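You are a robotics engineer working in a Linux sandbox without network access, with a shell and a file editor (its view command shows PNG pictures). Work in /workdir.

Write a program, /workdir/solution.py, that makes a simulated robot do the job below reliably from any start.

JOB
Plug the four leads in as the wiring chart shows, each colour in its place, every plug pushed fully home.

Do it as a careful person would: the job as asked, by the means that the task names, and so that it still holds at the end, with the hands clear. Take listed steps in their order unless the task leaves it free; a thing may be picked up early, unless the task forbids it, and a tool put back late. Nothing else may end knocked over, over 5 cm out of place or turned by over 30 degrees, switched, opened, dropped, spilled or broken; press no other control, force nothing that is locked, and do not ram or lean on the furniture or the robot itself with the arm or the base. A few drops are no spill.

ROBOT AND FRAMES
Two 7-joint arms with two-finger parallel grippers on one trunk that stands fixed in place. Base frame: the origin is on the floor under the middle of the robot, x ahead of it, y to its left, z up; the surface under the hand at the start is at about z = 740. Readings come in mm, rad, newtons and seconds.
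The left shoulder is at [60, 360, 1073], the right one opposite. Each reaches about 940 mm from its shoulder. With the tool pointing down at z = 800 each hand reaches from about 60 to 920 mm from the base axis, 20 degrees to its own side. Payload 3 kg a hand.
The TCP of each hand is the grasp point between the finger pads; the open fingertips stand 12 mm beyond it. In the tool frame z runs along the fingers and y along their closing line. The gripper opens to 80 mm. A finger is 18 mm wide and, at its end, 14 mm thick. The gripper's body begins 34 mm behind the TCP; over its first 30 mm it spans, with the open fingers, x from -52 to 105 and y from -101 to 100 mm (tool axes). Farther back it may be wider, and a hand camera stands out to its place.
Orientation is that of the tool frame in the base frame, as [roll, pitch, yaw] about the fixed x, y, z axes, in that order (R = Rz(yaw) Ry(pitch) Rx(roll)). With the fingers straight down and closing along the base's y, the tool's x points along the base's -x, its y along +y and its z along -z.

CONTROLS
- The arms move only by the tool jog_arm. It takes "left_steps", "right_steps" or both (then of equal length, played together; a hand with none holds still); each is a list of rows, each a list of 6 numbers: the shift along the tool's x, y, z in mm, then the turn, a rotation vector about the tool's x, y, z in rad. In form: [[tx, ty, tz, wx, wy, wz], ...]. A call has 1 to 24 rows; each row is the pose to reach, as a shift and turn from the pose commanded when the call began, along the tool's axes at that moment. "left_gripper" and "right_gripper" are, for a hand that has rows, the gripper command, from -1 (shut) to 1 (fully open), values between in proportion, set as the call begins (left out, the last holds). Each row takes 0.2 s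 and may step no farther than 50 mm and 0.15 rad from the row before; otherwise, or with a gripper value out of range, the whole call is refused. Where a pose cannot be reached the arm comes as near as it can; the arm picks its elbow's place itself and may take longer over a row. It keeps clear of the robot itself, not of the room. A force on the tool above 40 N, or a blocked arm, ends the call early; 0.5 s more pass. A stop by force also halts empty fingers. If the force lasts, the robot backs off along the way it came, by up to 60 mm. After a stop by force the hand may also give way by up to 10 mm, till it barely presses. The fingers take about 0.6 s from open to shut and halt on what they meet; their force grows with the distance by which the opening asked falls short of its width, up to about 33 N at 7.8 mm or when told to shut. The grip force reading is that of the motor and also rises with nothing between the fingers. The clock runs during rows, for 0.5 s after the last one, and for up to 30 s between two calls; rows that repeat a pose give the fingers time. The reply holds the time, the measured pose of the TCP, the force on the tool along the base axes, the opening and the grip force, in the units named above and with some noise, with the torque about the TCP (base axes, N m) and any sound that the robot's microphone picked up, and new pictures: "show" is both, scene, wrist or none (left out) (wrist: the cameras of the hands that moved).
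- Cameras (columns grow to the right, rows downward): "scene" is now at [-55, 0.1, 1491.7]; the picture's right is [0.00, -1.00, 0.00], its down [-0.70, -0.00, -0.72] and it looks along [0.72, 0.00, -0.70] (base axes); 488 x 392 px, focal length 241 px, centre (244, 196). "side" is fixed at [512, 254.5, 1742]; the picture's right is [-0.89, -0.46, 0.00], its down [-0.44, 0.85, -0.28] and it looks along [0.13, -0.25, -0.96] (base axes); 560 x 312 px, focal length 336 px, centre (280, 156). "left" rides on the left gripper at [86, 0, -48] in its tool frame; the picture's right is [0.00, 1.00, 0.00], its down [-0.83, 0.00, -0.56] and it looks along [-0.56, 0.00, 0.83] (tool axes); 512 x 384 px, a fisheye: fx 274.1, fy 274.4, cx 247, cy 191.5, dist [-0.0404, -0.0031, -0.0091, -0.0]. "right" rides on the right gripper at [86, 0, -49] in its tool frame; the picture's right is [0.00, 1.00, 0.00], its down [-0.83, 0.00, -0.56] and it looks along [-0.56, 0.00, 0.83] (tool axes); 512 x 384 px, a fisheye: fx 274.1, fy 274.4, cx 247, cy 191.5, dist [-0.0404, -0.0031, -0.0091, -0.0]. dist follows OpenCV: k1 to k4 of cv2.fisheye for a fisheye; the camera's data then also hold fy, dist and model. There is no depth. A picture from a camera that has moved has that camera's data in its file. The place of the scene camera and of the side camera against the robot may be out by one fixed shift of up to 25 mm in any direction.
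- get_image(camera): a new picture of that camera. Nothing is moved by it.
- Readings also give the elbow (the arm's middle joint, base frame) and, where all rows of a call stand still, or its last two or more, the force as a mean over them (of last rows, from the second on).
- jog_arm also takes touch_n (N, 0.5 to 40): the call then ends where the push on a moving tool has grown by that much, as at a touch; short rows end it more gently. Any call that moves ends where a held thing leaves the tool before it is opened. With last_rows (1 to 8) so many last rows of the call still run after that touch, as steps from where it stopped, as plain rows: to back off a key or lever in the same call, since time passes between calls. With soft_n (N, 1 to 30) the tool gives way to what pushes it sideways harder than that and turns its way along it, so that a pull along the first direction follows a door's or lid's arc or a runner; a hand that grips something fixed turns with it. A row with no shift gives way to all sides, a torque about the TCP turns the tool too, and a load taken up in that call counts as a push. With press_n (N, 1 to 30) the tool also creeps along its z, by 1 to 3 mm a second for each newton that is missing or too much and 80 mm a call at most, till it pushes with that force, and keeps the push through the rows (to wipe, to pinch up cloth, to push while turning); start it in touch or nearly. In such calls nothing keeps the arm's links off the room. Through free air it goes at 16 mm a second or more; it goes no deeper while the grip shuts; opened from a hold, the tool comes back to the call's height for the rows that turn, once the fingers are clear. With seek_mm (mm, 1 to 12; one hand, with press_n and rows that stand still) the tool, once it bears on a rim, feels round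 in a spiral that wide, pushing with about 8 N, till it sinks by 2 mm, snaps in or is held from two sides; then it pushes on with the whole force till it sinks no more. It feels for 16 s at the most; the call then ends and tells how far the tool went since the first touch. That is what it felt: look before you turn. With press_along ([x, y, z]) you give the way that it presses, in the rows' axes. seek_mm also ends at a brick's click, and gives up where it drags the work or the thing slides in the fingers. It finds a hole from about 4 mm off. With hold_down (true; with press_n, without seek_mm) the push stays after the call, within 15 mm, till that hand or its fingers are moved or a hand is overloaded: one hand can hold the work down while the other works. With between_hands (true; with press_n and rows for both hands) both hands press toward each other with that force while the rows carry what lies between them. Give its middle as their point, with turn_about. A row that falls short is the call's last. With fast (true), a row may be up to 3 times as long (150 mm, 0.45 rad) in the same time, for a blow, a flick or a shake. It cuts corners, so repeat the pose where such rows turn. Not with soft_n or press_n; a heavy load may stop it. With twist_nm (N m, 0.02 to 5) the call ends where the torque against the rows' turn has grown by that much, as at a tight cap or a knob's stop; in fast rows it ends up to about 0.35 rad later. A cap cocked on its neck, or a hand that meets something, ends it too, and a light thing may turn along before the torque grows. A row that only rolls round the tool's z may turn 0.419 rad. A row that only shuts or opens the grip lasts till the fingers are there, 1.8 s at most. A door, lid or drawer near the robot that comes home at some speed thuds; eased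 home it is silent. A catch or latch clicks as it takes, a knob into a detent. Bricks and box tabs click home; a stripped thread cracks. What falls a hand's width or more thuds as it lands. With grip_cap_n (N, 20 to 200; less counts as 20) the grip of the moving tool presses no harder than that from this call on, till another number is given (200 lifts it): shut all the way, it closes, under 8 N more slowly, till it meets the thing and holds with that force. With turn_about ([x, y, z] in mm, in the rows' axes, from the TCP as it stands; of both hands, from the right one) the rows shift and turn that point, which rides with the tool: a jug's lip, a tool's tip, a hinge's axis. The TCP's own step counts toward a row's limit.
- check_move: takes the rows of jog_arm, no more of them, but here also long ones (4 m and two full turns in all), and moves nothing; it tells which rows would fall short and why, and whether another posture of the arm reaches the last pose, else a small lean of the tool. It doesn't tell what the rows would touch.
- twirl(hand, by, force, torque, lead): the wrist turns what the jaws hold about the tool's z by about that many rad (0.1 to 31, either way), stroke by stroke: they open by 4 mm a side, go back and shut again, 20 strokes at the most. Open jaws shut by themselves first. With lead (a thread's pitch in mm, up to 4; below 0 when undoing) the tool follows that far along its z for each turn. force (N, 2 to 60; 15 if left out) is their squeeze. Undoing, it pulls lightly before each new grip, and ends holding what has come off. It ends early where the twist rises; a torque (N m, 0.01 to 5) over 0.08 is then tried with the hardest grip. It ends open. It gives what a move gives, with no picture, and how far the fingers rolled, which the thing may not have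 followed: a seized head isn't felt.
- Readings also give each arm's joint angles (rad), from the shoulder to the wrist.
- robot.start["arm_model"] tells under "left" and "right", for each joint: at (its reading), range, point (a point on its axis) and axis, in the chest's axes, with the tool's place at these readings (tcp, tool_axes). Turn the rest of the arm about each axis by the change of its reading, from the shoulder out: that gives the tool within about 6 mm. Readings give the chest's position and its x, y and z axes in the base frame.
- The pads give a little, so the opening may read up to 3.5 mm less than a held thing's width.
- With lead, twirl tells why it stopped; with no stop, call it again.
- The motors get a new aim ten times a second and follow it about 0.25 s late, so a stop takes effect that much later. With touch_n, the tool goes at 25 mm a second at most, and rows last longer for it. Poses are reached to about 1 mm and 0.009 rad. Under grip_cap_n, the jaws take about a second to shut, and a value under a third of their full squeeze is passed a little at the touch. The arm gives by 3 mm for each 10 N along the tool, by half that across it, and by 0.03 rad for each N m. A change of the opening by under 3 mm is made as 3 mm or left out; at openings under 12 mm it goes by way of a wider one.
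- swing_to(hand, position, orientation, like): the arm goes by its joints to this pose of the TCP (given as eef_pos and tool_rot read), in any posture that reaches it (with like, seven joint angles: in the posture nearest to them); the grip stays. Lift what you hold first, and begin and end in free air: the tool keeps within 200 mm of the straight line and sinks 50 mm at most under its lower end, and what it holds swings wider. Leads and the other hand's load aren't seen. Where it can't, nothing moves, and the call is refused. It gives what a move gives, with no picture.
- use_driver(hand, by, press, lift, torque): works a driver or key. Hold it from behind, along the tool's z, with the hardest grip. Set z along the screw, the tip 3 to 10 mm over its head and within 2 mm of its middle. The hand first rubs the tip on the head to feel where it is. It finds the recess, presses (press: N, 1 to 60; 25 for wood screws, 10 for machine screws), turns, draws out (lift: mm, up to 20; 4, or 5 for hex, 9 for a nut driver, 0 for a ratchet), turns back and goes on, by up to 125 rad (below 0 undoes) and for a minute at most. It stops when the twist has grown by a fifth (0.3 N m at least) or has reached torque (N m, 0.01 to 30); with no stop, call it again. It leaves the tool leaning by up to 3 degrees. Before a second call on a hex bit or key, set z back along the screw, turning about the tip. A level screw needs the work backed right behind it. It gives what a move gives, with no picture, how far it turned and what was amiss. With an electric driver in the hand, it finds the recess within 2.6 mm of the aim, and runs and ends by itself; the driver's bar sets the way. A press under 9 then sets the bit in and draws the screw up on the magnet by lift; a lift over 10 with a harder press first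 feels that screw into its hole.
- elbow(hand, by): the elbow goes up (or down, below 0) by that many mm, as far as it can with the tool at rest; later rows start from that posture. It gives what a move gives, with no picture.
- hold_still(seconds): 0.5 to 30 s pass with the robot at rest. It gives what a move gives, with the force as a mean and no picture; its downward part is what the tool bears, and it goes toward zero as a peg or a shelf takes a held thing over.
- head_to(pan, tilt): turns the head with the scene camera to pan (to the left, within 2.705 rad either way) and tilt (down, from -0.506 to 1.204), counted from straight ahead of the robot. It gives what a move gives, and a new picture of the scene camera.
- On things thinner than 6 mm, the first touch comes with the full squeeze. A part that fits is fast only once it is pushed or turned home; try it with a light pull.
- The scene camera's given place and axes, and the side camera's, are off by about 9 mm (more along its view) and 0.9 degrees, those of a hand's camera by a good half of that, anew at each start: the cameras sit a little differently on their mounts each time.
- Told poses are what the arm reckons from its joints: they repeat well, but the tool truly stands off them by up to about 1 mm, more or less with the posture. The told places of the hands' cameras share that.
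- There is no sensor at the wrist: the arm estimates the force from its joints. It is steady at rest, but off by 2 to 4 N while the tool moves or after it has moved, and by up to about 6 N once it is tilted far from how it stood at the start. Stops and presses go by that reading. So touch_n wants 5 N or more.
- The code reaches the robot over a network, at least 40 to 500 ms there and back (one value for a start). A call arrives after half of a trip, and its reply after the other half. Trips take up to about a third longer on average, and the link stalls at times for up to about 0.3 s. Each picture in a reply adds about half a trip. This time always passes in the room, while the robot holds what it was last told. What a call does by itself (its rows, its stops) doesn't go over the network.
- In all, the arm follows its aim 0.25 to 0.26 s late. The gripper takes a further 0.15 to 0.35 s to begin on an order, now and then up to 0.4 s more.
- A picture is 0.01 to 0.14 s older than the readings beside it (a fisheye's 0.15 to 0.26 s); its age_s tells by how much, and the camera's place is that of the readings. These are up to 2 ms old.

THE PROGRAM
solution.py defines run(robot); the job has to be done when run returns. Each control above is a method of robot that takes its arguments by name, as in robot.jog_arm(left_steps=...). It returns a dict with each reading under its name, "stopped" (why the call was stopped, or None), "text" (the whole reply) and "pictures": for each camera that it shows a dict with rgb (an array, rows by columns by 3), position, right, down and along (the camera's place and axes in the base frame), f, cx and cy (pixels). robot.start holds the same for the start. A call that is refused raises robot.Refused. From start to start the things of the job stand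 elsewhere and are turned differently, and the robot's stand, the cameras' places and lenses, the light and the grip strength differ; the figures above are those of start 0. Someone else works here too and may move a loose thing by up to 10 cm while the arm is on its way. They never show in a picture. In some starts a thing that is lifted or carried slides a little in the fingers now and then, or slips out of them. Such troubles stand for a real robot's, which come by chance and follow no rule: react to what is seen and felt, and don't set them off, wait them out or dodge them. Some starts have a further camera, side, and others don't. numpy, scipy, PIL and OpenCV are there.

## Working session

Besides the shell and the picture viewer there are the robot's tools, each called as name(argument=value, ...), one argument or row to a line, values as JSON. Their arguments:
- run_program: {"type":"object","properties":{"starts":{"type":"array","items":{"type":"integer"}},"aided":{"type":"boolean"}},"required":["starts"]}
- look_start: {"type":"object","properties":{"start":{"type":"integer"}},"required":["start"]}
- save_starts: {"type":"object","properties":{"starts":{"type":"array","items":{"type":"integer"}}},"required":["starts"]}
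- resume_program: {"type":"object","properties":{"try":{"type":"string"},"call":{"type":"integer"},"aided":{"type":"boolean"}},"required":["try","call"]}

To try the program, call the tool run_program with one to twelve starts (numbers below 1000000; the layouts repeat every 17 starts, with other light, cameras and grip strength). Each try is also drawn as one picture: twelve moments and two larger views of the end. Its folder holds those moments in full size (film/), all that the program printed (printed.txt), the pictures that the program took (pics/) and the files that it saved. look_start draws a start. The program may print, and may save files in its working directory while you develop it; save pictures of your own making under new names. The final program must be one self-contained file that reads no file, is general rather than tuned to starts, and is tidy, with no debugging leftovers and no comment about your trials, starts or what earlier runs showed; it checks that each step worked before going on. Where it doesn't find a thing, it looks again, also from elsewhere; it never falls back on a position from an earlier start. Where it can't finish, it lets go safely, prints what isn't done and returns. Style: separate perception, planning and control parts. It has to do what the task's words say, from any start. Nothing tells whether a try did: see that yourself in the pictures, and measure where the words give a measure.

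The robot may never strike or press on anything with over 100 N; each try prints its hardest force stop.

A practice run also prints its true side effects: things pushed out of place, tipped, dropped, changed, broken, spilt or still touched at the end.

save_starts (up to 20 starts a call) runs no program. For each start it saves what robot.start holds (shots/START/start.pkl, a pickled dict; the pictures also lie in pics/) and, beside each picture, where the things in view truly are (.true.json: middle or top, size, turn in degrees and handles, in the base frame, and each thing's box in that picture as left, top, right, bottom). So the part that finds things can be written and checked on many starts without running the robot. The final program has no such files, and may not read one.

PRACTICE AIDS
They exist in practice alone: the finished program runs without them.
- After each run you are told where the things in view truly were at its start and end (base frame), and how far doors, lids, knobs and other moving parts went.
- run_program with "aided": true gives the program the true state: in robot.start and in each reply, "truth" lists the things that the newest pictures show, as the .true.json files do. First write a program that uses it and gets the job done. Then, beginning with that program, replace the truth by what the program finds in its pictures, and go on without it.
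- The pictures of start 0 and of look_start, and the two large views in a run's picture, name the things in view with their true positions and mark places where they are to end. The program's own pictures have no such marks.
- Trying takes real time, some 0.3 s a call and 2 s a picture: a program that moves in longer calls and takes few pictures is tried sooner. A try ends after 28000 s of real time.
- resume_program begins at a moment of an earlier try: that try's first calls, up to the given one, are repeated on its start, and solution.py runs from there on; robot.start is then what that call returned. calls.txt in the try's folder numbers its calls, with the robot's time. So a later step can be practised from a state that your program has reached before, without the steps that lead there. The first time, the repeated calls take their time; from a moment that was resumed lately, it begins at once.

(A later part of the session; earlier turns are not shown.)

```bash
cd /workdir && cat parts/p1_base.py && cat parts/p3_arm.py
```

```text
"""Plug four jack leads into a chain of strobes, as the wiring chart shows.

The hand cameras find the boxes, their sockets and the chart, and are calibrated on the
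sockets. A plug is gripped off the table with the hand leaning by up to 45 degrees, so that
half a roll of the wrist stands it upright in full view of the hand camera. It is sighted
onto its socket and pushed until it is heard to snap in. A plug that lies badly is first laid
elsewhere. At the end, all plugs are looked over.

Parts: geometry and the model of the work, perception, planning, control.
Lengths are in mm, in the base frame unless said otherwise.
"""
import itertools
from collections import Counter
from contextlib import suppress
from dataclasses import dataclass, field, replace
from functools import cache, cached_property

import cv2
import numpy as np
from scipy.interpolate import CubicSpline
from scipy.ndimage import gaussian_filter1d
from scipy.optimize import least_squares
from scipy.spatial.transform import Rotation

# ======================================================================================
# Geometry and the model of the work
# ======================================================================================

HANDS = ("left", "right")
SIDE = {"left": 1, "right": -1}
UP = np.array([0.0, 0.0, 1.0])
TABLE_Z = 740.0
DECK_Z = TABLE_Z + 44.0             # the tops of the boxes, where the sockets are
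SOCKET_PITCH = 80.0                 # between the two sockets of one box

# A plug, along its axis from the middle of its coloured barrel.
BARREL_RADIUS, BARREL_HALF, PIN_RADIUS = 7.0, 15.0, 3.0
BOOT_END, GRIP_PLACE, PIN_END = -27.0, -4.0, 49.0
SEATED_Z = DECK_Z + 19.0            # the middle of the barrel of a plug that is fully home
PIN_DEPTH = PIN_END - (SEATED_Z - DECK_Z)
PROUD = 5.0                         # a plug that seems to stand higher than this is not home

LEAN = np.pi / 4                    # of the hand from the vertical, gripping and plugging in
CAMERA_PLACE = np.array([86.0, 0.0, -48.0])     # in the tool frame
CAMERA_SLANT = np.radians(34.0)                 # of its view from the tool's z


def unit(vector):
    vector = np.asarray(vector, float)
    return vector / np.linalg.norm(vector, axis=-1, keepdims=True)


def level(yaw):
    """The horizontal direction with this yaw."""
    return np.array([np.cos(yaw), np.sin(yaw), 0.0])


def yaw_of(vector):
    return float(np.arctan2(vector[1], vector[0]))


def at_height(point, z):
    return np.array([point[0], point[1], z], float)


def flat_distance(a, b):
    return np.linalg.norm(np.asarray(a)[..., :2] - np.asarray(b)[..., :2], axis=-1)


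def rotation(vector):
    return Rotation.from_rotvec(vector).as_matrix()


def rotation_vector(matrix):
    return Rotation.from_matrix(matrix).as_rotvec()


def tool_axes(yaw, lean, camera_ahead=False):
    """Fingers down, leaning toward yaw, with the camera on that side or on the other."""
    z = level(yaw) * np.sin(lean) - UP * np.cos(lean)
    x = (level(yaw) * np.cos(lean) + UP * np.sin(lean)) * (1 if camera_ahead else -1)
    return np.column_stack([x, np.cross(z, x), z])


@dataclass
class Pose:
    """A pose of the TCP."""
    position: np.ndarray
    axes: np.ndarray

    def shifted(self, shift):
        return Pose(self.position + shift, self.axes)

    def to_base(self, point):
        return self.position + np.asarray(point) @ self.axes.T

    def to_tool(self, point):
        return (np.asarray(point) - self.position) @ self.axes

    def toward(self, other, share):
        turn = rotation_vector(self.axes.T @ other.axes)
        return Pose(self.position + share * (other.position - self.position),
                    self.axes @ rotation(share * turn))

    def steps_to(self, other, shift, turn):
        """How many steps of at most this shift and turn lead to the other pose."""
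        angle = np.linalg.norm(rotation_vector(self.axes.T @ other.axes))
        way = np.linalg.norm(other.position - self.position)
        return max(1, int(np.ceil(max(way / shift, angle / turn))))


@dataclass
class Block:
    """An upright box that the robot must keep clear of."""
    middle: np.ndarray
    half: tuple
    yaw: float = 0.0

    def distance(self, points):
        local = np.abs((points - self.middle) @ rotation(UP * self.yaw)) - self.half
        return np.linalg.norm(np.maximum(local, 0), axis=-1) + np.minimum(local.max(-1), 0)


@dataclass
class Plug:
    """The middle of a plug's barrel and the direction of its pin."""
    middle: np.ndarray
    axis: np.ndarray

    def point(self, along):
        return self.middle + along * self.axis

    def is_like(self, other):
        """Whether the two may be one plug, seen from different sides."""
        return flat_distance(self.middle, other.middle) < 22.0 and self.axis @ other.axis > 0.94

    def in_tool(self, pose):
        return Plug(pose.to_tool(self.middle), self.axis @ pose.axes)

    def in_base(self, pose):
        return Plug(pose.to_base(self.middle), pose.axes @ self.axis)


@dataclass
class Kind:
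    """A kind of box: its sockets from left to right, and its parts as (front, back, half
    width, top), measured from the middle of its row of sockets."""
    labels: tuple
    parts: tuple


KINDS = {
    "PEDAL": Kind(("OUT",), ((-30, 120, 38, DECK_Z), (35, 120, 38, DECK_Z + 14))),
    "CONTROL": Kind(("PEDAL", "OUT"), ((-30, 115, 75, DECK_Z), (42, 90, 60, DECK_Z + 14))),
    "STROBE": Kind(("IN", "LINK"), ((-30, 115, 75, DECK_Z), (55, 115, 75, DECK_Z + 74))),
}


@dataclass
class Device:
    """A box; origin is the middle of its row of sockets, yaw points to its back."""
    kind: str
    origin: np.ndarray
    yaw: float

    def point(self, back, left, up=0.0):
        return self.origin + back * level(self.yaw) + left * level(self.yaw + np.pi / 2) + up * UP

    def socket(self, label):
        labels = KINDS[self.kind].labels
        return self.point(0.0, SOCKET_PITCH * ((len(labels) - 1) / 2 - labels.index(label)))

    def blocks(self):
        return [Block(at_height(self.point((front + back) / 2, 0), (TABLE_Z + top) / 2),
                      ((back - front) / 2, half, (top - TABLE_Z) / 2), self.yaw)
                for front, back, half, top in KINDS[self.kind].parts]


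@dataclass
class Bench:
    """What is known of the work. A socket goes by (name of its box, its label)."""
    devices: dict = field(default_factory=dict)     # name -> Device
    wiring: dict = field(default_factory=dict)      # colour -> its two sockets
    plugged: set = field(default_factory=set)       # the sockets that hold a plug
    proud: dict = field(default_factory=dict)       # socket -> how far its plug may be from home
    loose: dict = field(default_factory=dict)       # colour -> the Plugs lying about
    cords: dict = field(default_factory=dict)       # colour -> points of its lead on the table

    def place(self, socket):
        return self.devices[socket[0]].socket(socket[1])

    def middle(self):
        """The middle of the row of sockets."""
        origins = np.array([device.origin for device in self.devices.values()])
        return np.array([np.median(origins[:, 0]), (origins[:, 1].min() + origins[:, 1].max()) / 2, DECK_Z])

    def colour_of(self, socket):
        return next(colour for colour, ends in self.wiring.items() if socket in ends)

    def open_ends(self, colour):
        return [socket for socket in self.wiring[colour] if socket not in self.plugged]

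    def unfinished(self):
        return [colour for colour in self.wiring if self.open_ends(colour)]

    def seated(self, socket):
        return Plug(at_height(self.place(socket), SEATED_Z), -UP)

    def anchors(self, colour):
        """The plugs of this lead that are in their sockets."""
        return [self.seated(socket) for socket in self.wiring[colour] if socket in self.plugged]

    def blocks(self, without=None):
        """The boxes, the plugs in them (but for one socket) and the chart behind them."""
        blocks = [block for device in self.devices.values() for block in device.blocks()]
        blocks += [Block(self.seated(socket).middle, (radius, radius, top)) for socket in self.plugged - {without}
                   for radius, top in ((BARREL_RADIUS, BARREL_HALF), (3.5, -BOOT_END))]
        return blocks + [Block(np.array([self.middle()[0] + 270.0, 0.0, TABLE_Z]), (100.0, 900.0, 320.0))]

    def cord_blocks(self):
        """The room in which the cords rise from the plugs that are in."""
        return [Block(self.seated(socket).middle, (30.0, 50.0, 130.0)) for socket in self.plugged]



# ======================================================================================
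# Planning
# ======================================================================================

TRUNK = Block(np.array([-40.0, 0.0, 1100.0]), (150.0, 170.0, 500.0))
TABLE = Block(np.array([700.0, 0.0, TABLE_Z - 100.0]), (600.0, 1200.0, 100.0))


def parked_pose(hand):
    return Pose(np.array([340.0, SIDE[hand] * 640.0, TABLE_Z + 390.0]), tool_axes(-1.3 * SIDE[hand], 0.0))


def hand_outline(opening):
    """Points on the outside of a hand, in the tool frame, and the gap that each must keep."""
    body = [(side * x, y, z) for x, z in ((0, -35), (20, -35), (27, -60), (32, -100))
            for side in (-1, 1) for y in np.linspace(-100, 100, 17)]
    fittings = [(x, y, z) for x, z in ((-52, -42), (-52, -82), (68, -57), (87, -45), (105, -70))
                for y in (-16, 0, 16)]
    fingers = [(x, side * (opening / 2 + y), z) for x in (-9, 9) for side in (-1, 1)
               for y, z in ((0, 12), (14, 12), (15, -6), (26, -26))]
    gaps = [5.0] * (len(body) + len(fittings)) + [1.0] * len(fingers)
    return np.array(body + fittings + fingers, float), np.array(gaps)


def hand_gaps(poses, blocks, opening):
    """The spare gap between the hand and each block, in a row for each pose."""
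    outline, gaps = hand_outline(opening)
    points = np.array([pose.to_base(outline) for pose in poses])
    return np.column_stack([(block.distance(points) - gaps).min(1) for block in blocks])


def hand_room(poses, blocks, opening):
    return hand_gaps(poses, blocks, opening).min()


def subdivided(poses, shift=45.0, turn=0.3):
    fine = [poses[0]]
    for start, end in zip(poses, poses[1:]):
        count = start.steps_to(end, shift, turn)
        fine += [start.toward(end, i / count) for i in range(1, count)] + [end]
    return fine


def sweep(start, end, step, least):
    """At least so many postures from start to end, no farther apart than step in any joint."""
    return np.linspace(start, end, least + int(np.abs(end - start).max() / step))


@dataclass
class Route:
    """Poses of one hand, close together, with the joint angles for each."""
    hand: str
    poses: list
    postures: np.ndarray
    cost: float

    def index(self, pose):
        return next(i for i, own in enumerate(self.poses) if own is pose)

    def reversed(self):
        return Route(self.hand, self.poses[::-1], self.postures[::-1], self.cost)

    def nearest(self, pose, last):
        """The index, up to last, of the route's pose that is most like this one."""
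        return int(np.argmin([own.steps_to(pose, 1.0, 0.01) for own in self.poses[:last + 1]]))


class ArmModel:
    """The kinematics of one arm, for many postures at once."""
    SEEDS = 48
    LINK_GAP = 15.0

    def __init__(self, start, hand):
        model = start["arm_model"][hand]
        chest, origin = np.array(start["chest axes"]).T, np.array(start["chest position"])
        self.hand = hand
        self.rest = np.array(model["at"])
        self.low, self.high = np.array(model["range"]).T
        self.points = np.array(model["point"]) @ chest.T + origin
        self.axes = unit(np.array(model["axis"]) @ chest.T)
        self.crosses = np.array([np.cross(np.eye(3), axis) for axis in self.axes])
        self.tool = Pose(chest @ model["tcp"] + origin,
                         Rotation.from_matrix(chest @ np.array(model["tool_axes"]).T).as_matrix())
        self.easy_low = np.maximum(self.low + 0.35, [-2.0, 0.2, -2.0, 0.85, -9, -9, -9])
        self.high[3] = min(self.high[3], 2.85)         # folded further, the arm meets itself
        self.easy_high = np.minimum(self.high - 0.35, [2.0, 9, 2.0, 9, 9, 2.3, 9])
        self.seeds = np.random.default_rng(0).uniform(
            [-1.0, 0.3, -1.0, 1.2, -2.5, 0.0, -3.2], [1.0, 1.2, 1.0, 2.4, 2.5, 1.5, 1.7],
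            (self.SEEDS, 7))
        self.balls = self._link_balls()
        self.other_arm = Block(np.array([220.0, -SIDE[hand] * 660.0, TABLE_Z + 550.0]), (240.0, 130.0, 170.0))

    def _link_balls(self):
        """The links as (the joint that carries it, middle, radius)."""
        elbow, wrist = self.points[3], self.points[4]
        forearm = self.axes[4] * np.sign(self.axes[4] @ (wrist - elbow))
        bulge = self.axes[5] * (-80.0 if self.hand == "left" else 80.0)
        return [(2, elbow, 105.0), (3, wrist - 300 * forearm, 70.0), (4, wrist - 210 * forearm, 70.0),
                (4, wrist - 100 * forearm + bulge, 48.0), (4, wrist + bulge, 55.0), (5, wrist, 62.0),
                *[(5, self.tool.to_base([0, 0, -back]), 58.0) for back in (150, 207, 250)]]

    def _links(self, postures):
        """How each link has turned and shifted from its place at the rest posture."""
        turn, shift = np.eye(3), np.zeros(3)
        links = []
        for point, cross, angle in zip(self.points, self.crosses, (postures - self.rest).T):
            angle = angle[:, None, None]
            own = np.eye(3) + np.sin(angle) * cross + (1 - np.cos(angle)) * (cross @ cross)
            shift = shift + (turn @ (point - own @ point)[..., None])[..., 0]
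            turn = turn @ own
            links.append((turn, shift))
        return links

    def tool_at(self, postures):
        turn, shift = self._links(postures)[-1]
        return turn @ self.tool.position + shift, turn @ self.tool.axes

    def pose_at(self, posture):
        places, axes = self.tool_at(posture[None])
        return Pose(places[0], axes[0])

    def span(self, pose):
        """How far the arm is stretched with the tool at this pose; 1 is its whole length."""
        shoulder, elbow, wrist = self.points[1], self.points[3], self.points[5]
        length = np.linalg.norm(elbow - shoulder) + np.linalg.norm(wrist - elbow)
        return np.linalg.norm(pose.to_base([0.0, 0.0, self.tool.to_tool(wrist)[2]]) - shoulder) / length

    def _excess(self, postures):
        return postures - np.clip(postures, self.easy_low, self.easy_high)

    def solve(self, postures, pose, rounds):
        """Moves the postures to the pose, away from the joints' ends; also tells the misses."""
        for remaining in range(rounds, -1, -1):
            links = self._links(postures)
            tcp = links[-1][0] @ self.tool.position + links[-1][1]
            off = pose.axes @ (links[-1][0] @ self.tool.axes).transpose(0, 2, 1)
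            error = np.hstack([(pose.position - tcp) / 300.0, rotation_vector(off)])
            if remaining == 0:
                return postures, np.linalg.norm(error, axis=1)
            axes = np.stack([turn @ axis for (turn, _), axis in zip(links, self.axes)], 1)
            points = np.stack([turn @ p + shift for (turn, shift), p in zip(links, self.points)], 1)
            columns = np.concatenate([np.cross(axes, tcp[:, None] - points) / 300.0, axes], 2)
            jacobian = columns.transpose(0, 2, 1)
            ease = -0.15 * self._excess(postures) * (remaining > 2)
            wanted = error[..., None] - jacobian @ ease[..., None]
            step = ease + (columns @ np.linalg.solve(jacobian @ columns + 1e-3 * np.eye(6), wanted))[..., 0]
            step *= 0.4 / np.maximum(np.abs(step).max(1, keepdims=True), 0.4)
            postures = np.clip(postures + step, self.low + 0.08, self.high - 0.08)

    def link_gaps(self, postures, blocks):
        """The spare gaps between the links and the trunk, the parked arm, the table and each
        block, in a row for each posture."""
        links = self._links(postures)
        middles = np.stack([links[j][0] @ middle + links[j][1] for j, middle, _ in self.balls], 1)
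        radii = [radius for _, _, radius in self.balls]
        gaps = [(block.distance(middles) - radii).min(1) for block in (TRUNK, self.other_arm, TABLE, *blocks)]
        return np.column_stack([*gaps, self.other_arm.distance(self.tool_at(postures)[0]) - 120.0]) - self.LINK_GAP

    def hand_gaps(self, postures, blocks, opening):
        return hand_gaps([Pose(*pair) for pair in zip(*self.tool_at(postures))], [TRUNK, TABLE, *blocks], opening)

    def routes(self, poses, blocks, anchor=0, slack=0.0, like=None):
        """The ways to lead the tool through the poses without a change of posture, best first.
        They are grown both ways from the pose with the index anchor, in any posture or in one
        like the given. The links may come nearer to things than usual by slack, but not to the table."""
        before, after = subdivided(poses[:anchor + 1])[::-1], subdivided(poses[anchor:])
        postures, miss = self.solve(self.seeds if like is None else like[None], poses[anchor], 30)
        postures = postures[miss < 0.004]
        if not len(postures):
            return []
        sound = np.ones(len(postures), bool)
        halves = []
        for half in (before, after):
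            chain = [postures]
            for pose in half[1:]:
                reached, miss = self.solve(chain[-1], pose, 5)
                sound &= (miss < 0.008) & (np.abs(reached - chain[-1]).max(1) < 0.7)
                chain.append(reached)
                if not sound.any():
                    return []
            halves.append(chain)
        chains = np.stack(halves[0][:0:-1] + halves[1], 1)[sound]
        gaps = self.link_gaps(chains.reshape(-1, 7), blocks).reshape(*chains.shape[:2], -1).min(1)
        room, over_table = gaps.min(1), gaps[:, 2]
        strain = (self._excess(chains) ** 2).sum(2)
        spare = np.minimum(chains[:, -1] - self.low, self.high - chains[:, -1]).min(1)
        cost = (10 * strain.max(1) + 10 * strain.mean(1)
                + np.maximum(1 - room / 40.0, 0) + np.maximum(4 - over_table / 5.0, 0)
                + np.maximum(7 - spare / 0.035, 0)
                + 0.1 * np.linalg.norm(np.diff(chains, axis=1), axis=2).sum(1))
        return [Route(self.hand, before[:0:-1] + after, chains[i], cost[i])
                for i in np.argsort(cost) if room[i] > -slack and over_table[i] > 0]

    def bridged(self, firsts, seconds, blocks):
        """The best route that goes on from one of the first to one of the second by a move of the
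        joints, in which the hand stays high and points down; or None."""
        def cost(pair):
            return pair[0].cost + pair[1].cost + 0.2 * np.linalg.norm(pair[1].postures[0] - pair[0].postures[-1])

        for first, second in sorted(itertools.product(firsts, seconds), key=cost)[:300:3]:
            postures = sweep(first.postures[-1], second.postures[0], 0.2, 3)
            places, axes = self.tool_at(postures)
            low, high = places[[0, -1]].min(0) - (70.0, 70.0, 25.0), places[[0, -1]].max(0) + (50.0, 70.0, 150.0)
            if (((low < places) & (places < high)).all() and axes[:, 2, 2].max() < -0.3
                    and self.link_gaps(postures, blocks).min() > 10.0
                    and self.hand_gaps(postures, blocks, 80.0).min() > 10.0):
                poses = first.poses + [Pose(*pair) for pair in zip(places, axes)][1:-1] + second.poses
                postures = np.vstack([first.postures, postures[1:-1], second.postures])
                return Route(self.hand, poses, postures, cost((first, second)))
        return None

    def stride(self, route, first, last):
        """How far along the route one move by the joints may go without straying from it."""
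        places = np.array([pose.position for pose in subdivided(route.poses[first:last + 1], 6.0)])
        for end in range(first + 2, last + 1):
            swept, _ = self.tool_at(np.linspace(route.postures[first], route.postures[end], 7))
            stray = np.linalg.norm(swept[:, None] - places, axis=2).min(1).max()
            if stray > 10.0 or np.abs(route.postures[end] - route.postures[first]).max() > 1.3:
                return end - 1
        return last

    def _stopovers(self, start, goal):
        """Postures with the hand drawn back, to its own side and up, near the ends and the middle of a way."""
        noise = np.random.default_rng(0).normal(0.0, 0.35, (4, 7)) * [[0], [1], [1], [1]]
        shifts = np.array([(-40, 50, 40), (-60, 0, 60), (0, 0, 160), (-100, 0, 160), (-40, 150, 140), (-80, 0, 280)])
        stops = [self.rest[None]]
        for posture, shift in itertools.product((start, goal, (start + goal) / 2, (start + self.rest) / 2), shifts):
            pose = self.pose_at(posture).shifted(shift * (1, SIDE[self.hand], 1))
            stops.append(self.solve(posture + noise, pose, 12)[0])
        return np.vstack(stops)

    def _free_ways(self, nodes, ways, blocks, opening, gaps, trunk_slack):
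        """Those of the ways from the first node to the second on which the hand keeps these gaps to
        the trunk, the table and each block, or draws away from it if the way begins or ends nearer."""
        end_places, end_gaps = self.tool_at(nodes[:2])[0], self.hand_gaps(nodes[:2], blocks, opening) - 2.0
        least_link_gaps = np.minimum(self.link_gaps(nodes[:2], blocks).min(0) - 5.0, 0.0)
        least_link_gaps[0] -= trunk_slack

        @cache
        def is_free(first, second):
            postures = sweep(nodes[first], nodes[second], 0.05, 3)
            away = np.linalg.norm(self.tool_at(postures)[0][:, None] - end_places, axis=2, keepdims=True)
            least_gaps = np.minimum((end_gaps + gaps * away / 300.0).min(1), gaps)
            return ((self.link_gaps(postures, blocks) > least_link_gaps).all()
                    and (self.hand_gaps(postures, blocks, opening) > least_gaps).all())

        return (way for way in ways if is_free(*way[:2]) and is_free(*way[-2:]) and all(map(is_free, way, way[1:])))

    def transits(self, start, goal, blocks, cords, opening):
        """Lists of postures that lead from start to goal by moves of the joints, clear of the blocks
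        and the cords; the roomiest and shortest first."""
        nodes = np.vstack([start, goal, self._stopovers(start, goal)])
        lengths = np.linalg.norm(nodes[:, None] - nodes, axis=2) + 0.5
        ways = [(0, *stops, 1) for count in range(3) for stops in itertools.permutations(range(2, len(nodes)), count)]
        ways.sort(key=lambda way: lengths[way[:-1], way[1:]].sum())
        for gap, cord_gap, trunk_slack in ((60.0, 50.0, 0.0), (40.0, 30.0, 50.0), (15.0, 0.0, 50.0)):
            gaps = np.repeat([gap, 60.0, gap, cord_gap], [1, 1, len(blocks), len(cords)])
            for way in self._free_ways(nodes, ways, blocks + cords, opening, gaps, trunk_slack):
                yield [posture for a, b in zip(way, way[1:]) for posture in sweep(nodes[a], nodes[b], 1.3, 2)[1:]]


def viewing_pose(target, distance, yaw, slant, camera_ahead=False):
    """The pose from which the hand camera looks at the target, toward yaw and so far from the
    vertical."""
    lean = slant + (CAMERA_SLANT if camera_ahead else -CAMERA_SLANT)
    axes = tool_axes(yaw, lean, camera_ahead)
    sight = level(yaw) * np.sin(slant) - UP * np.cos(slant)
    return Pose(target - distance * sight - axes @ CAMERA_PLACE, axes)
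```

```bash
cd /workdir && cat parts/p5_rig.py parts/p6_scout.py; cat un.py; ls runs | tail -20
```

```text
# ======================================================================================
# Control
# ======================================================================================

class Setback(Exception):
    """A step did not work out; the job goes on from a fresh look."""


class Refusal(Setback):
    """The robot refused a call and did not move."""


class Unseen(Setback):
    """A box was not seen in its place."""

    def __init__(self, name):
        super().__init__(f"{name} is not where it was")
        self.name = name


class Rig:
    """Moves the robot, takes pictures and keeps the latest readings."""
    GIVE = 0.4                      # mm by which the tool stays behind its aim for each newton

    def __init__(self, robot):
        self.robot = robot
        self.reading = robot.start
        self.snaps = 0              # how many have been heard so far
        self.models = {hand: ArmModel(robot.start, hand) for hand in HANDS}
        self.aims = {hand: self.pose(hand) for hand in HANDS}       # the poses last commanded
        self.cameras = {hand: Camera(robot.start["pictures"][hand], self.pose(hand)) for hand in HANDS}

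    def pose(self, hand):
        return Pose(np.array(self.reading[f"{hand}_eef_pos"]),
                    Rotation.from_euler("xyz", self.reading[f"{hand}_tool_rot"]).as_matrix())

    def posture(self, hand):
        return np.array(self.reading[f"{hand}_joint angles"])

    def width(self, hand):
        return self.reading[f"{hand}_width"]

    def force(self, hand):
        return np.array(self.reading[f"{hand}_contact_force"])

    def _call(self, control, **arguments):
        try:
            self.reading = getattr(self.robot, control)(**arguments)
        except self.robot.Refused as refusal:
            raise Refusal(f"{control} was refused: {refusal}") from refusal
        self.snaps += "snap" in self.reading["text"]
        return self.reading

    def _rows(self, hand, rows, **options):
        return self._call("jog_arm", **{f"{hand}_steps": np.asarray(rows, float).tolist()}, **options)

    def wait(self, seconds):
        self._call("hold_still", seconds=seconds)

    def look(self, hand):
        picture = self.robot.get_image(camera=hand)["pictures"][hand]
        return View(picture, self.cameras[hand], self.pose(hand), self.width(hand))

    def grip(self, hand, opening):
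        if abs(self.width(hand) - opening) > 2.0:
            self._rows(hand, np.zeros((1, 6)), **{f"{hand}_gripper": float(opening / 40.0 - 1.0)})

    def line(self, hand, goal, step=20.0, **options):
        """A straight move in steps of at most so many mm, as far as it gets."""
        here = self.aims[hand]
        count = min(here.steps_to(goal, step, 0.12), max(24, here.steps_to(goal, 48.0, 0.14)))
        whole = np.r_[here.to_tool(goal.position), rotation_vector(here.axes.T @ goal.axes)]
        reply = self._rows(hand, np.outer(np.arange(1, count + 1) / count, whole), **options)
        self.aims[hand] = self.pose(hand) if reply["stopped"] else goal
        return reply

    def press(self, hand, rows, force, along, **options):
        """Plays the rows while the tool presses along this direction of its own."""
        reply = self._rows(hand, rows, press_n=force, press_along=along.tolist(), **options)
        pose = self.pose(hand)
        self.aims[hand] = pose if reply["stopped"] else pose.shifted(self.GIVE * force * pose.axes @ along)
        return reply

    def jog(self, hand, goal, step=20.0):
        """A straight move through free air."""
        if not self.line(hand, goal, step)["stopped"] and self.pose(hand).steps_to(goal, 3.5, 0.03) > 1:
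            self.aims[hand] = self.pose(hand)
            self.line(hand, goal, step)
        self._confirm(hand, goal)

    def swing(self, hand, goal, posture):
        """A move by the joints."""
        angles = Rotation.from_matrix(goal.axes).as_euler("xyz")
        self._call("swing_to", hand=hand, position=goal.position.tolist(),
                   orientation=angles.tolist(), like=posture.tolist())
        self.aims[hand] = self.pose(hand) if self.reading["stopped"] else goal
        self._confirm(hand, goal)

    def _confirm(self, hand, goal):
        if self.reading["stopped"]:
            raise Setback(self.reading["stopped"])
        if self.pose(hand).steps_to(goal, 8.0, 0.06) > 1:
            self.aims[hand] = self.pose(hand)
            raise Setback(f"the {hand} hand fell short of its goal")

    def follow(self, route, until):
        """Goes along the route, up to the given pose of it, in moves that hardly leave it."""
        hand, last = route.hand, route.index(until)
        at = route.nearest(self.pose(hand), last)
        while at < last:
            end = self.models[hand].stride(route, at, last)
            try:
                self.swing(hand, route.poses[end], route.postures[end])
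            except Refusal:
                for pose in route.poses[at + 1:end + 1]:
                    self.jog(hand, pose)
            at = end

    def travel(self, route, blocks, cords):
        """Goes through free air to the beginning of the route; if need be, it draws back first."""
        if not self._transit(route, blocks, cords):
            self.line(route.hand, self.pose(route.hand).shifted(100.0 * UP - 50.0 * level(0.0)))
            if not self._transit(route, blocks, cords):
                raise Setback(f"there is no free way for the {route.hand} arm")

    def _transit(self, route, blocks, cords):
        hand, model = route.hand, self.models[route.hand]
        for refused in range(6):
            ways = model.transits(self.posture(hand), route.postures[0], blocks, cords, self.width(hand))
            way = next(itertools.islice(ways, refused, None), None)
            if way is None:
                break
            with suppress(Refusal):
                for posture in way[:-1]:
                    self.swing(hand, model.pose_at(posture), posture)
                self.swing(hand, route.poses[0], route.postures[0])
                return True
        return False


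class Scout:
    """Takes the hand cameras around and keeps the bench up to date with what they see."""
    UNSURVEYED = [Block(np.array([950.0, 0.0, TABLE_Z]), (250.0, 600.0, 120.0)),
                  Block(np.array([1080.0, 0.0, TABLE_Z]), (170.0, 600.0, 290.0))]
    # Views of the left hand, mirrored for the right: x, y, distance, yaw, slant, camera ahead.
    SURVEY = ((620, 300, 380, 0.0, 0.2, False), (740, 290, 320, 0.3, 0.5, False), (700, 200, 300, 0.0, 0.0, True),
              (720, 80, 300, -0.8, 0.7, False), (620, 50, 380, 0.0, 0.2, False))
    # Views of the chart: distance, how far to the left of its middle, slant.
    READING = ((460, 0, 1.0), (330, 90, 1.1), (330, -90, 1.1), (340, 110, 1.2), (340, -110, 1.2),
               (350, 0, 1.1), (290, 100, 1.0), (290, -100, 1.0))

    def __init__(self, rig, bench):
        self.rig, self.bench = rig, bench
        self.parked = set()

    def blocks(self):
        return self.bench.blocks() if self.bench.devices else self.UNSURVEYED

    def route_to(self, hand, pose):
        """The arm's best posture for this pose, as a route; or None."""
        if hand_room([pose], self.blocks(), 80.0) < 10.0:
            return None
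        return min(self.rig.models[hand].routes([pose], self.blocks()), default=None,
                   key=lambda route: route.cost + 0.5 * np.linalg.norm(route.postures[0] - self.rig.posture(hand)))

    def park(self, hand):
        if hand not in self.parked:
            route = self.route_to(hand, parked_pose(hand))
            if route is None:
                raise Setback(f"the {hand} arm has no room to wait in")
            self.rig.travel(route, self.blocks(), self.bench.cord_blocks())
            self.parked.add(hand)

    def begin(self, route):
        """Brings a hand to the beginning of its route, with the other one out of the way."""
        self.park(HANDS[route.hand == "left"])
        self.parked.discard(route.hand)
        self.rig.travel(route, self.blocks(), self.bench.cord_blocks())

    def view_from(self, pose, hands=HANDS):
        """A picture from this pose by whichever hand gets there best, or None."""
        routes = [route for hand in hands if (route := self.route_to(hand, pose))]
        for route in sorted(routes, key=lambda route: route.cost + 3.0 * (route.hand in self.parked)):
            with suppress(Setback):
                self.begin(route)
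                self.rig.grip(route.hand, 80.0)
                return self.rig.look(route.hand)
        return None

    def survey(self):
        """Finds the boxes and the leads, and reads the chart."""
        bench, wiring = self.bench, None
        for shift in ((0.0, 0.0), (50.0, 60.0), (-40.0, -40.0)):
            views = self.find_devices(*shift)
            wiring = wiring or bench.devices and self.read_chart()
            if wiring and all(name in bench.devices for ends in wiring.values() for name, _ in ends):
                bench.wiring = wiring
                for view in sorted(views, key=lambda view: -view.axes[2, 2]):
                    self.note(view)
                return
        raise Setback("not all boxes were found" if wiring else "the chart could not be read")

    def find_devices(self, ahead, aside):
        """Looks over the table, calibrates the cameras and notes the boxes. Gives the views."""
        views, marks, self.bench.devices = [], [], {}
        for hand, (x, y, distance, yaw, slant, camera_ahead) in itertools.product(HANDS[::-1], self.SURVEY):
            target = np.array([x + ahead, SIDE[hand] * (y + aside), DECK_Z])
            view = self.view_from(viewing_pose(target, distance, SIDE[hand] * yaw, slant, camera_ahead), [hand])
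            if view is not None:
                if view.camera.cast is None:
                    view.camera.cast = table_cast(view, target - 60.0 * level(0.0))
                views.append(view)
                marks += find_marks(view, np.array([770.0 + ahead, target[1], 0.0]), 640.0, BOX_YAWS)
        groups = group_marks(marks)
        if groups:
            calibrate(groups)
        self.bench.devices = {device_name(views, device): device for device in assemble_devices(groups)}
        return views

    def read_chart(self):
        """The two sockets of each colour, as the chart behind the boxes has them; or None."""
        middle, fields = at_height(self.bench.middle() + 230.0 * level(0.0), TABLE_Z + 155.0), {}
        for distance, left, slant in self.READING:
            view = self.view_from(viewing_pose(middle - left * CHART_RIGHT, distance, 0.0, slant))
            bars = chart_bars(view, middle) if view is not None else {}
            if len(bars) == len(COLOURS):
                middle = np.mean(list(bars.values()), 0) + 25.0 * CHART_UP
                fields |= chart_fields(view, bars)
            if len(set(fields.values())) == 2 * len(COLOURS):
                return {colour: (fields[colour, -1], fields[colour, 1]) for colour in COLOURS}
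        return None

    def note(self, view):
        note_leads(self.bench, view, self.bench.unfinished())

    def search(self, colour):
        """Looks for the loose plugs of a lead, first where they are likely and then all over the table."""
        bench = self.bench
        targets = [anchor.middle - 110.0 * level(0.0) for anchor in bench.anchors(colour)]
        targets += [np.median(bench.cords[colour], 0)] if len(bench.cords[colour]) else []
        looks = list(itertools.product(targets, (0.0, 0.7, -0.7)))
        looks += [(bench.middle() + [-back, left, 0.0], 0.0) for back in (150, 330) for left in (390, 130, -130, -390)]
        for target, yaw in looks:
            view = self.view_from(viewing_pose(at_height(target, TABLE_Z), 300.0, yaw, 0.35))
            if view is not None:
                note_devices(bench, view, target, 0.0)
                self.note(view)
                if bench.loose[colour]:
                    return True
        return False

    def locate(self, name):
        """Looks for a box around the place where it was last seen."""
        for yaw, slant in ((0.0, 0.4), (0.6, 0.6), (-0.6, 0.6)):
            origin = self.bench.devices[name].origin
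            view = self.view_from(viewing_pose(origin, 300.0, yaw, slant))
            if view is not None and any(socket[0] == name for socket in note_devices(self.bench, view, origin, 1.0)):
                return

    def inspect(self, colour):
        """Looks whether the plugs of a lead still stand in their sockets, and are home."""
        bench = self.bench
        heights = {socket: [] for socket in bench.wiring[colour] if socket in bench.plugged}
        for yaw in (0.0, 0.5, -0.5):
            doubtful = [socket for socket, seen in heights.items() if min(seen, default=np.inf) > PROUD]
            if not doubtful:
                break
            middle = np.mean([bench.seated(socket).middle for socket in doubtful], 0)
            view = self.view_from(viewing_pose(middle, 240.0, yaw, 0.95))
            if view is not None:
                note_devices(bench, view, middle, 0.0)
                for socket in doubtful:
                    height = seated_height(bench, view, socket)
                    heights[socket] += [height] if height is not None else []
        for socket, seen in heights.items():
            if not seen:
                bench.plugged.discard(socket)
                bench.proud.pop(socket, None)
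            elif min(seen) > PROUD:
                bench.proud[socket] = np.median(seen)
"""views from the pictures of an unaided run (start.pkl from an aided run of the same start)"""
import json,pickle,glob,numpy as np
from PIL import Image
from sol import *
np.set_printoptions(precision=2,suppress=True,linewidth=150)
class Un:
    def __init__(s,run,aided):
        s.R=f'runs/{run}/pics/'; s.start=st=pickle.load(open(f'runs/{aided}/start.pkl','rb'))
        s.cams={h:Camera(st['pictures'][h],Pose(np.array(st[f'{h}_eef_pos']),Rotation.from_euler('xyz',st[f'{h}_tool_rot']).as_matrix())) for h in HANDS}
        s.names=[f.split('/')[-1][:-4] for f in sorted(glob.glob(s.R+'*.png')) if '/000_' not in f]
    def view(s,n,w=80.):
        n=next(x for x in s.names if int(x[:3])==n); cam=s.cams[n[4:]]
        p=json.load(open(s.R+f'{n}.json')); p['rgb']=np.array(Image.open(s.R+f'{n}.png').convert('RGB'))
        A=np.column_stack([p['right'],p['down'],p['along']]); ax=Rotation.from_matrix(A@cam.told.axes.T).as_matrix()
        return View(p,cam,Pose(np.array(p['position'])-ax@cam.told.position,ax),w)
    def survey(s):
        views=[s.view(int(n[:3])) for n in s.names[:10]]; marks=[]; b=Bench()
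        for v,(hand,(x,y,*_)) in zip(views,itertools.product(HANDS[::-1],Scout.SURVEY)):
            t=np.array([x,SIDE[hand]*y,DECK_Z])
            if v.camera.cast is None: v.camera.cast=table_cast(v,t-60*level(0.))
            marks+=find_marks(v,np.array([770.,t[1],0]),640.,BOX_YAWS)
        g=group_marks(marks); calibrate(g)
        b.devices={device_name(views,d):d for d in assemble_devices(g)}
        return b
029_start49240
030_start30600
031_start12
031_start13
031_start14
031_start15
031_start16
031_start4
032_start58560
032_start60890
032_start63220
032_start65550
032_start67880
032_start70210
032_start72540
032_start74870
032_start77200
032_start79530
032_start81860
032_start88850
```

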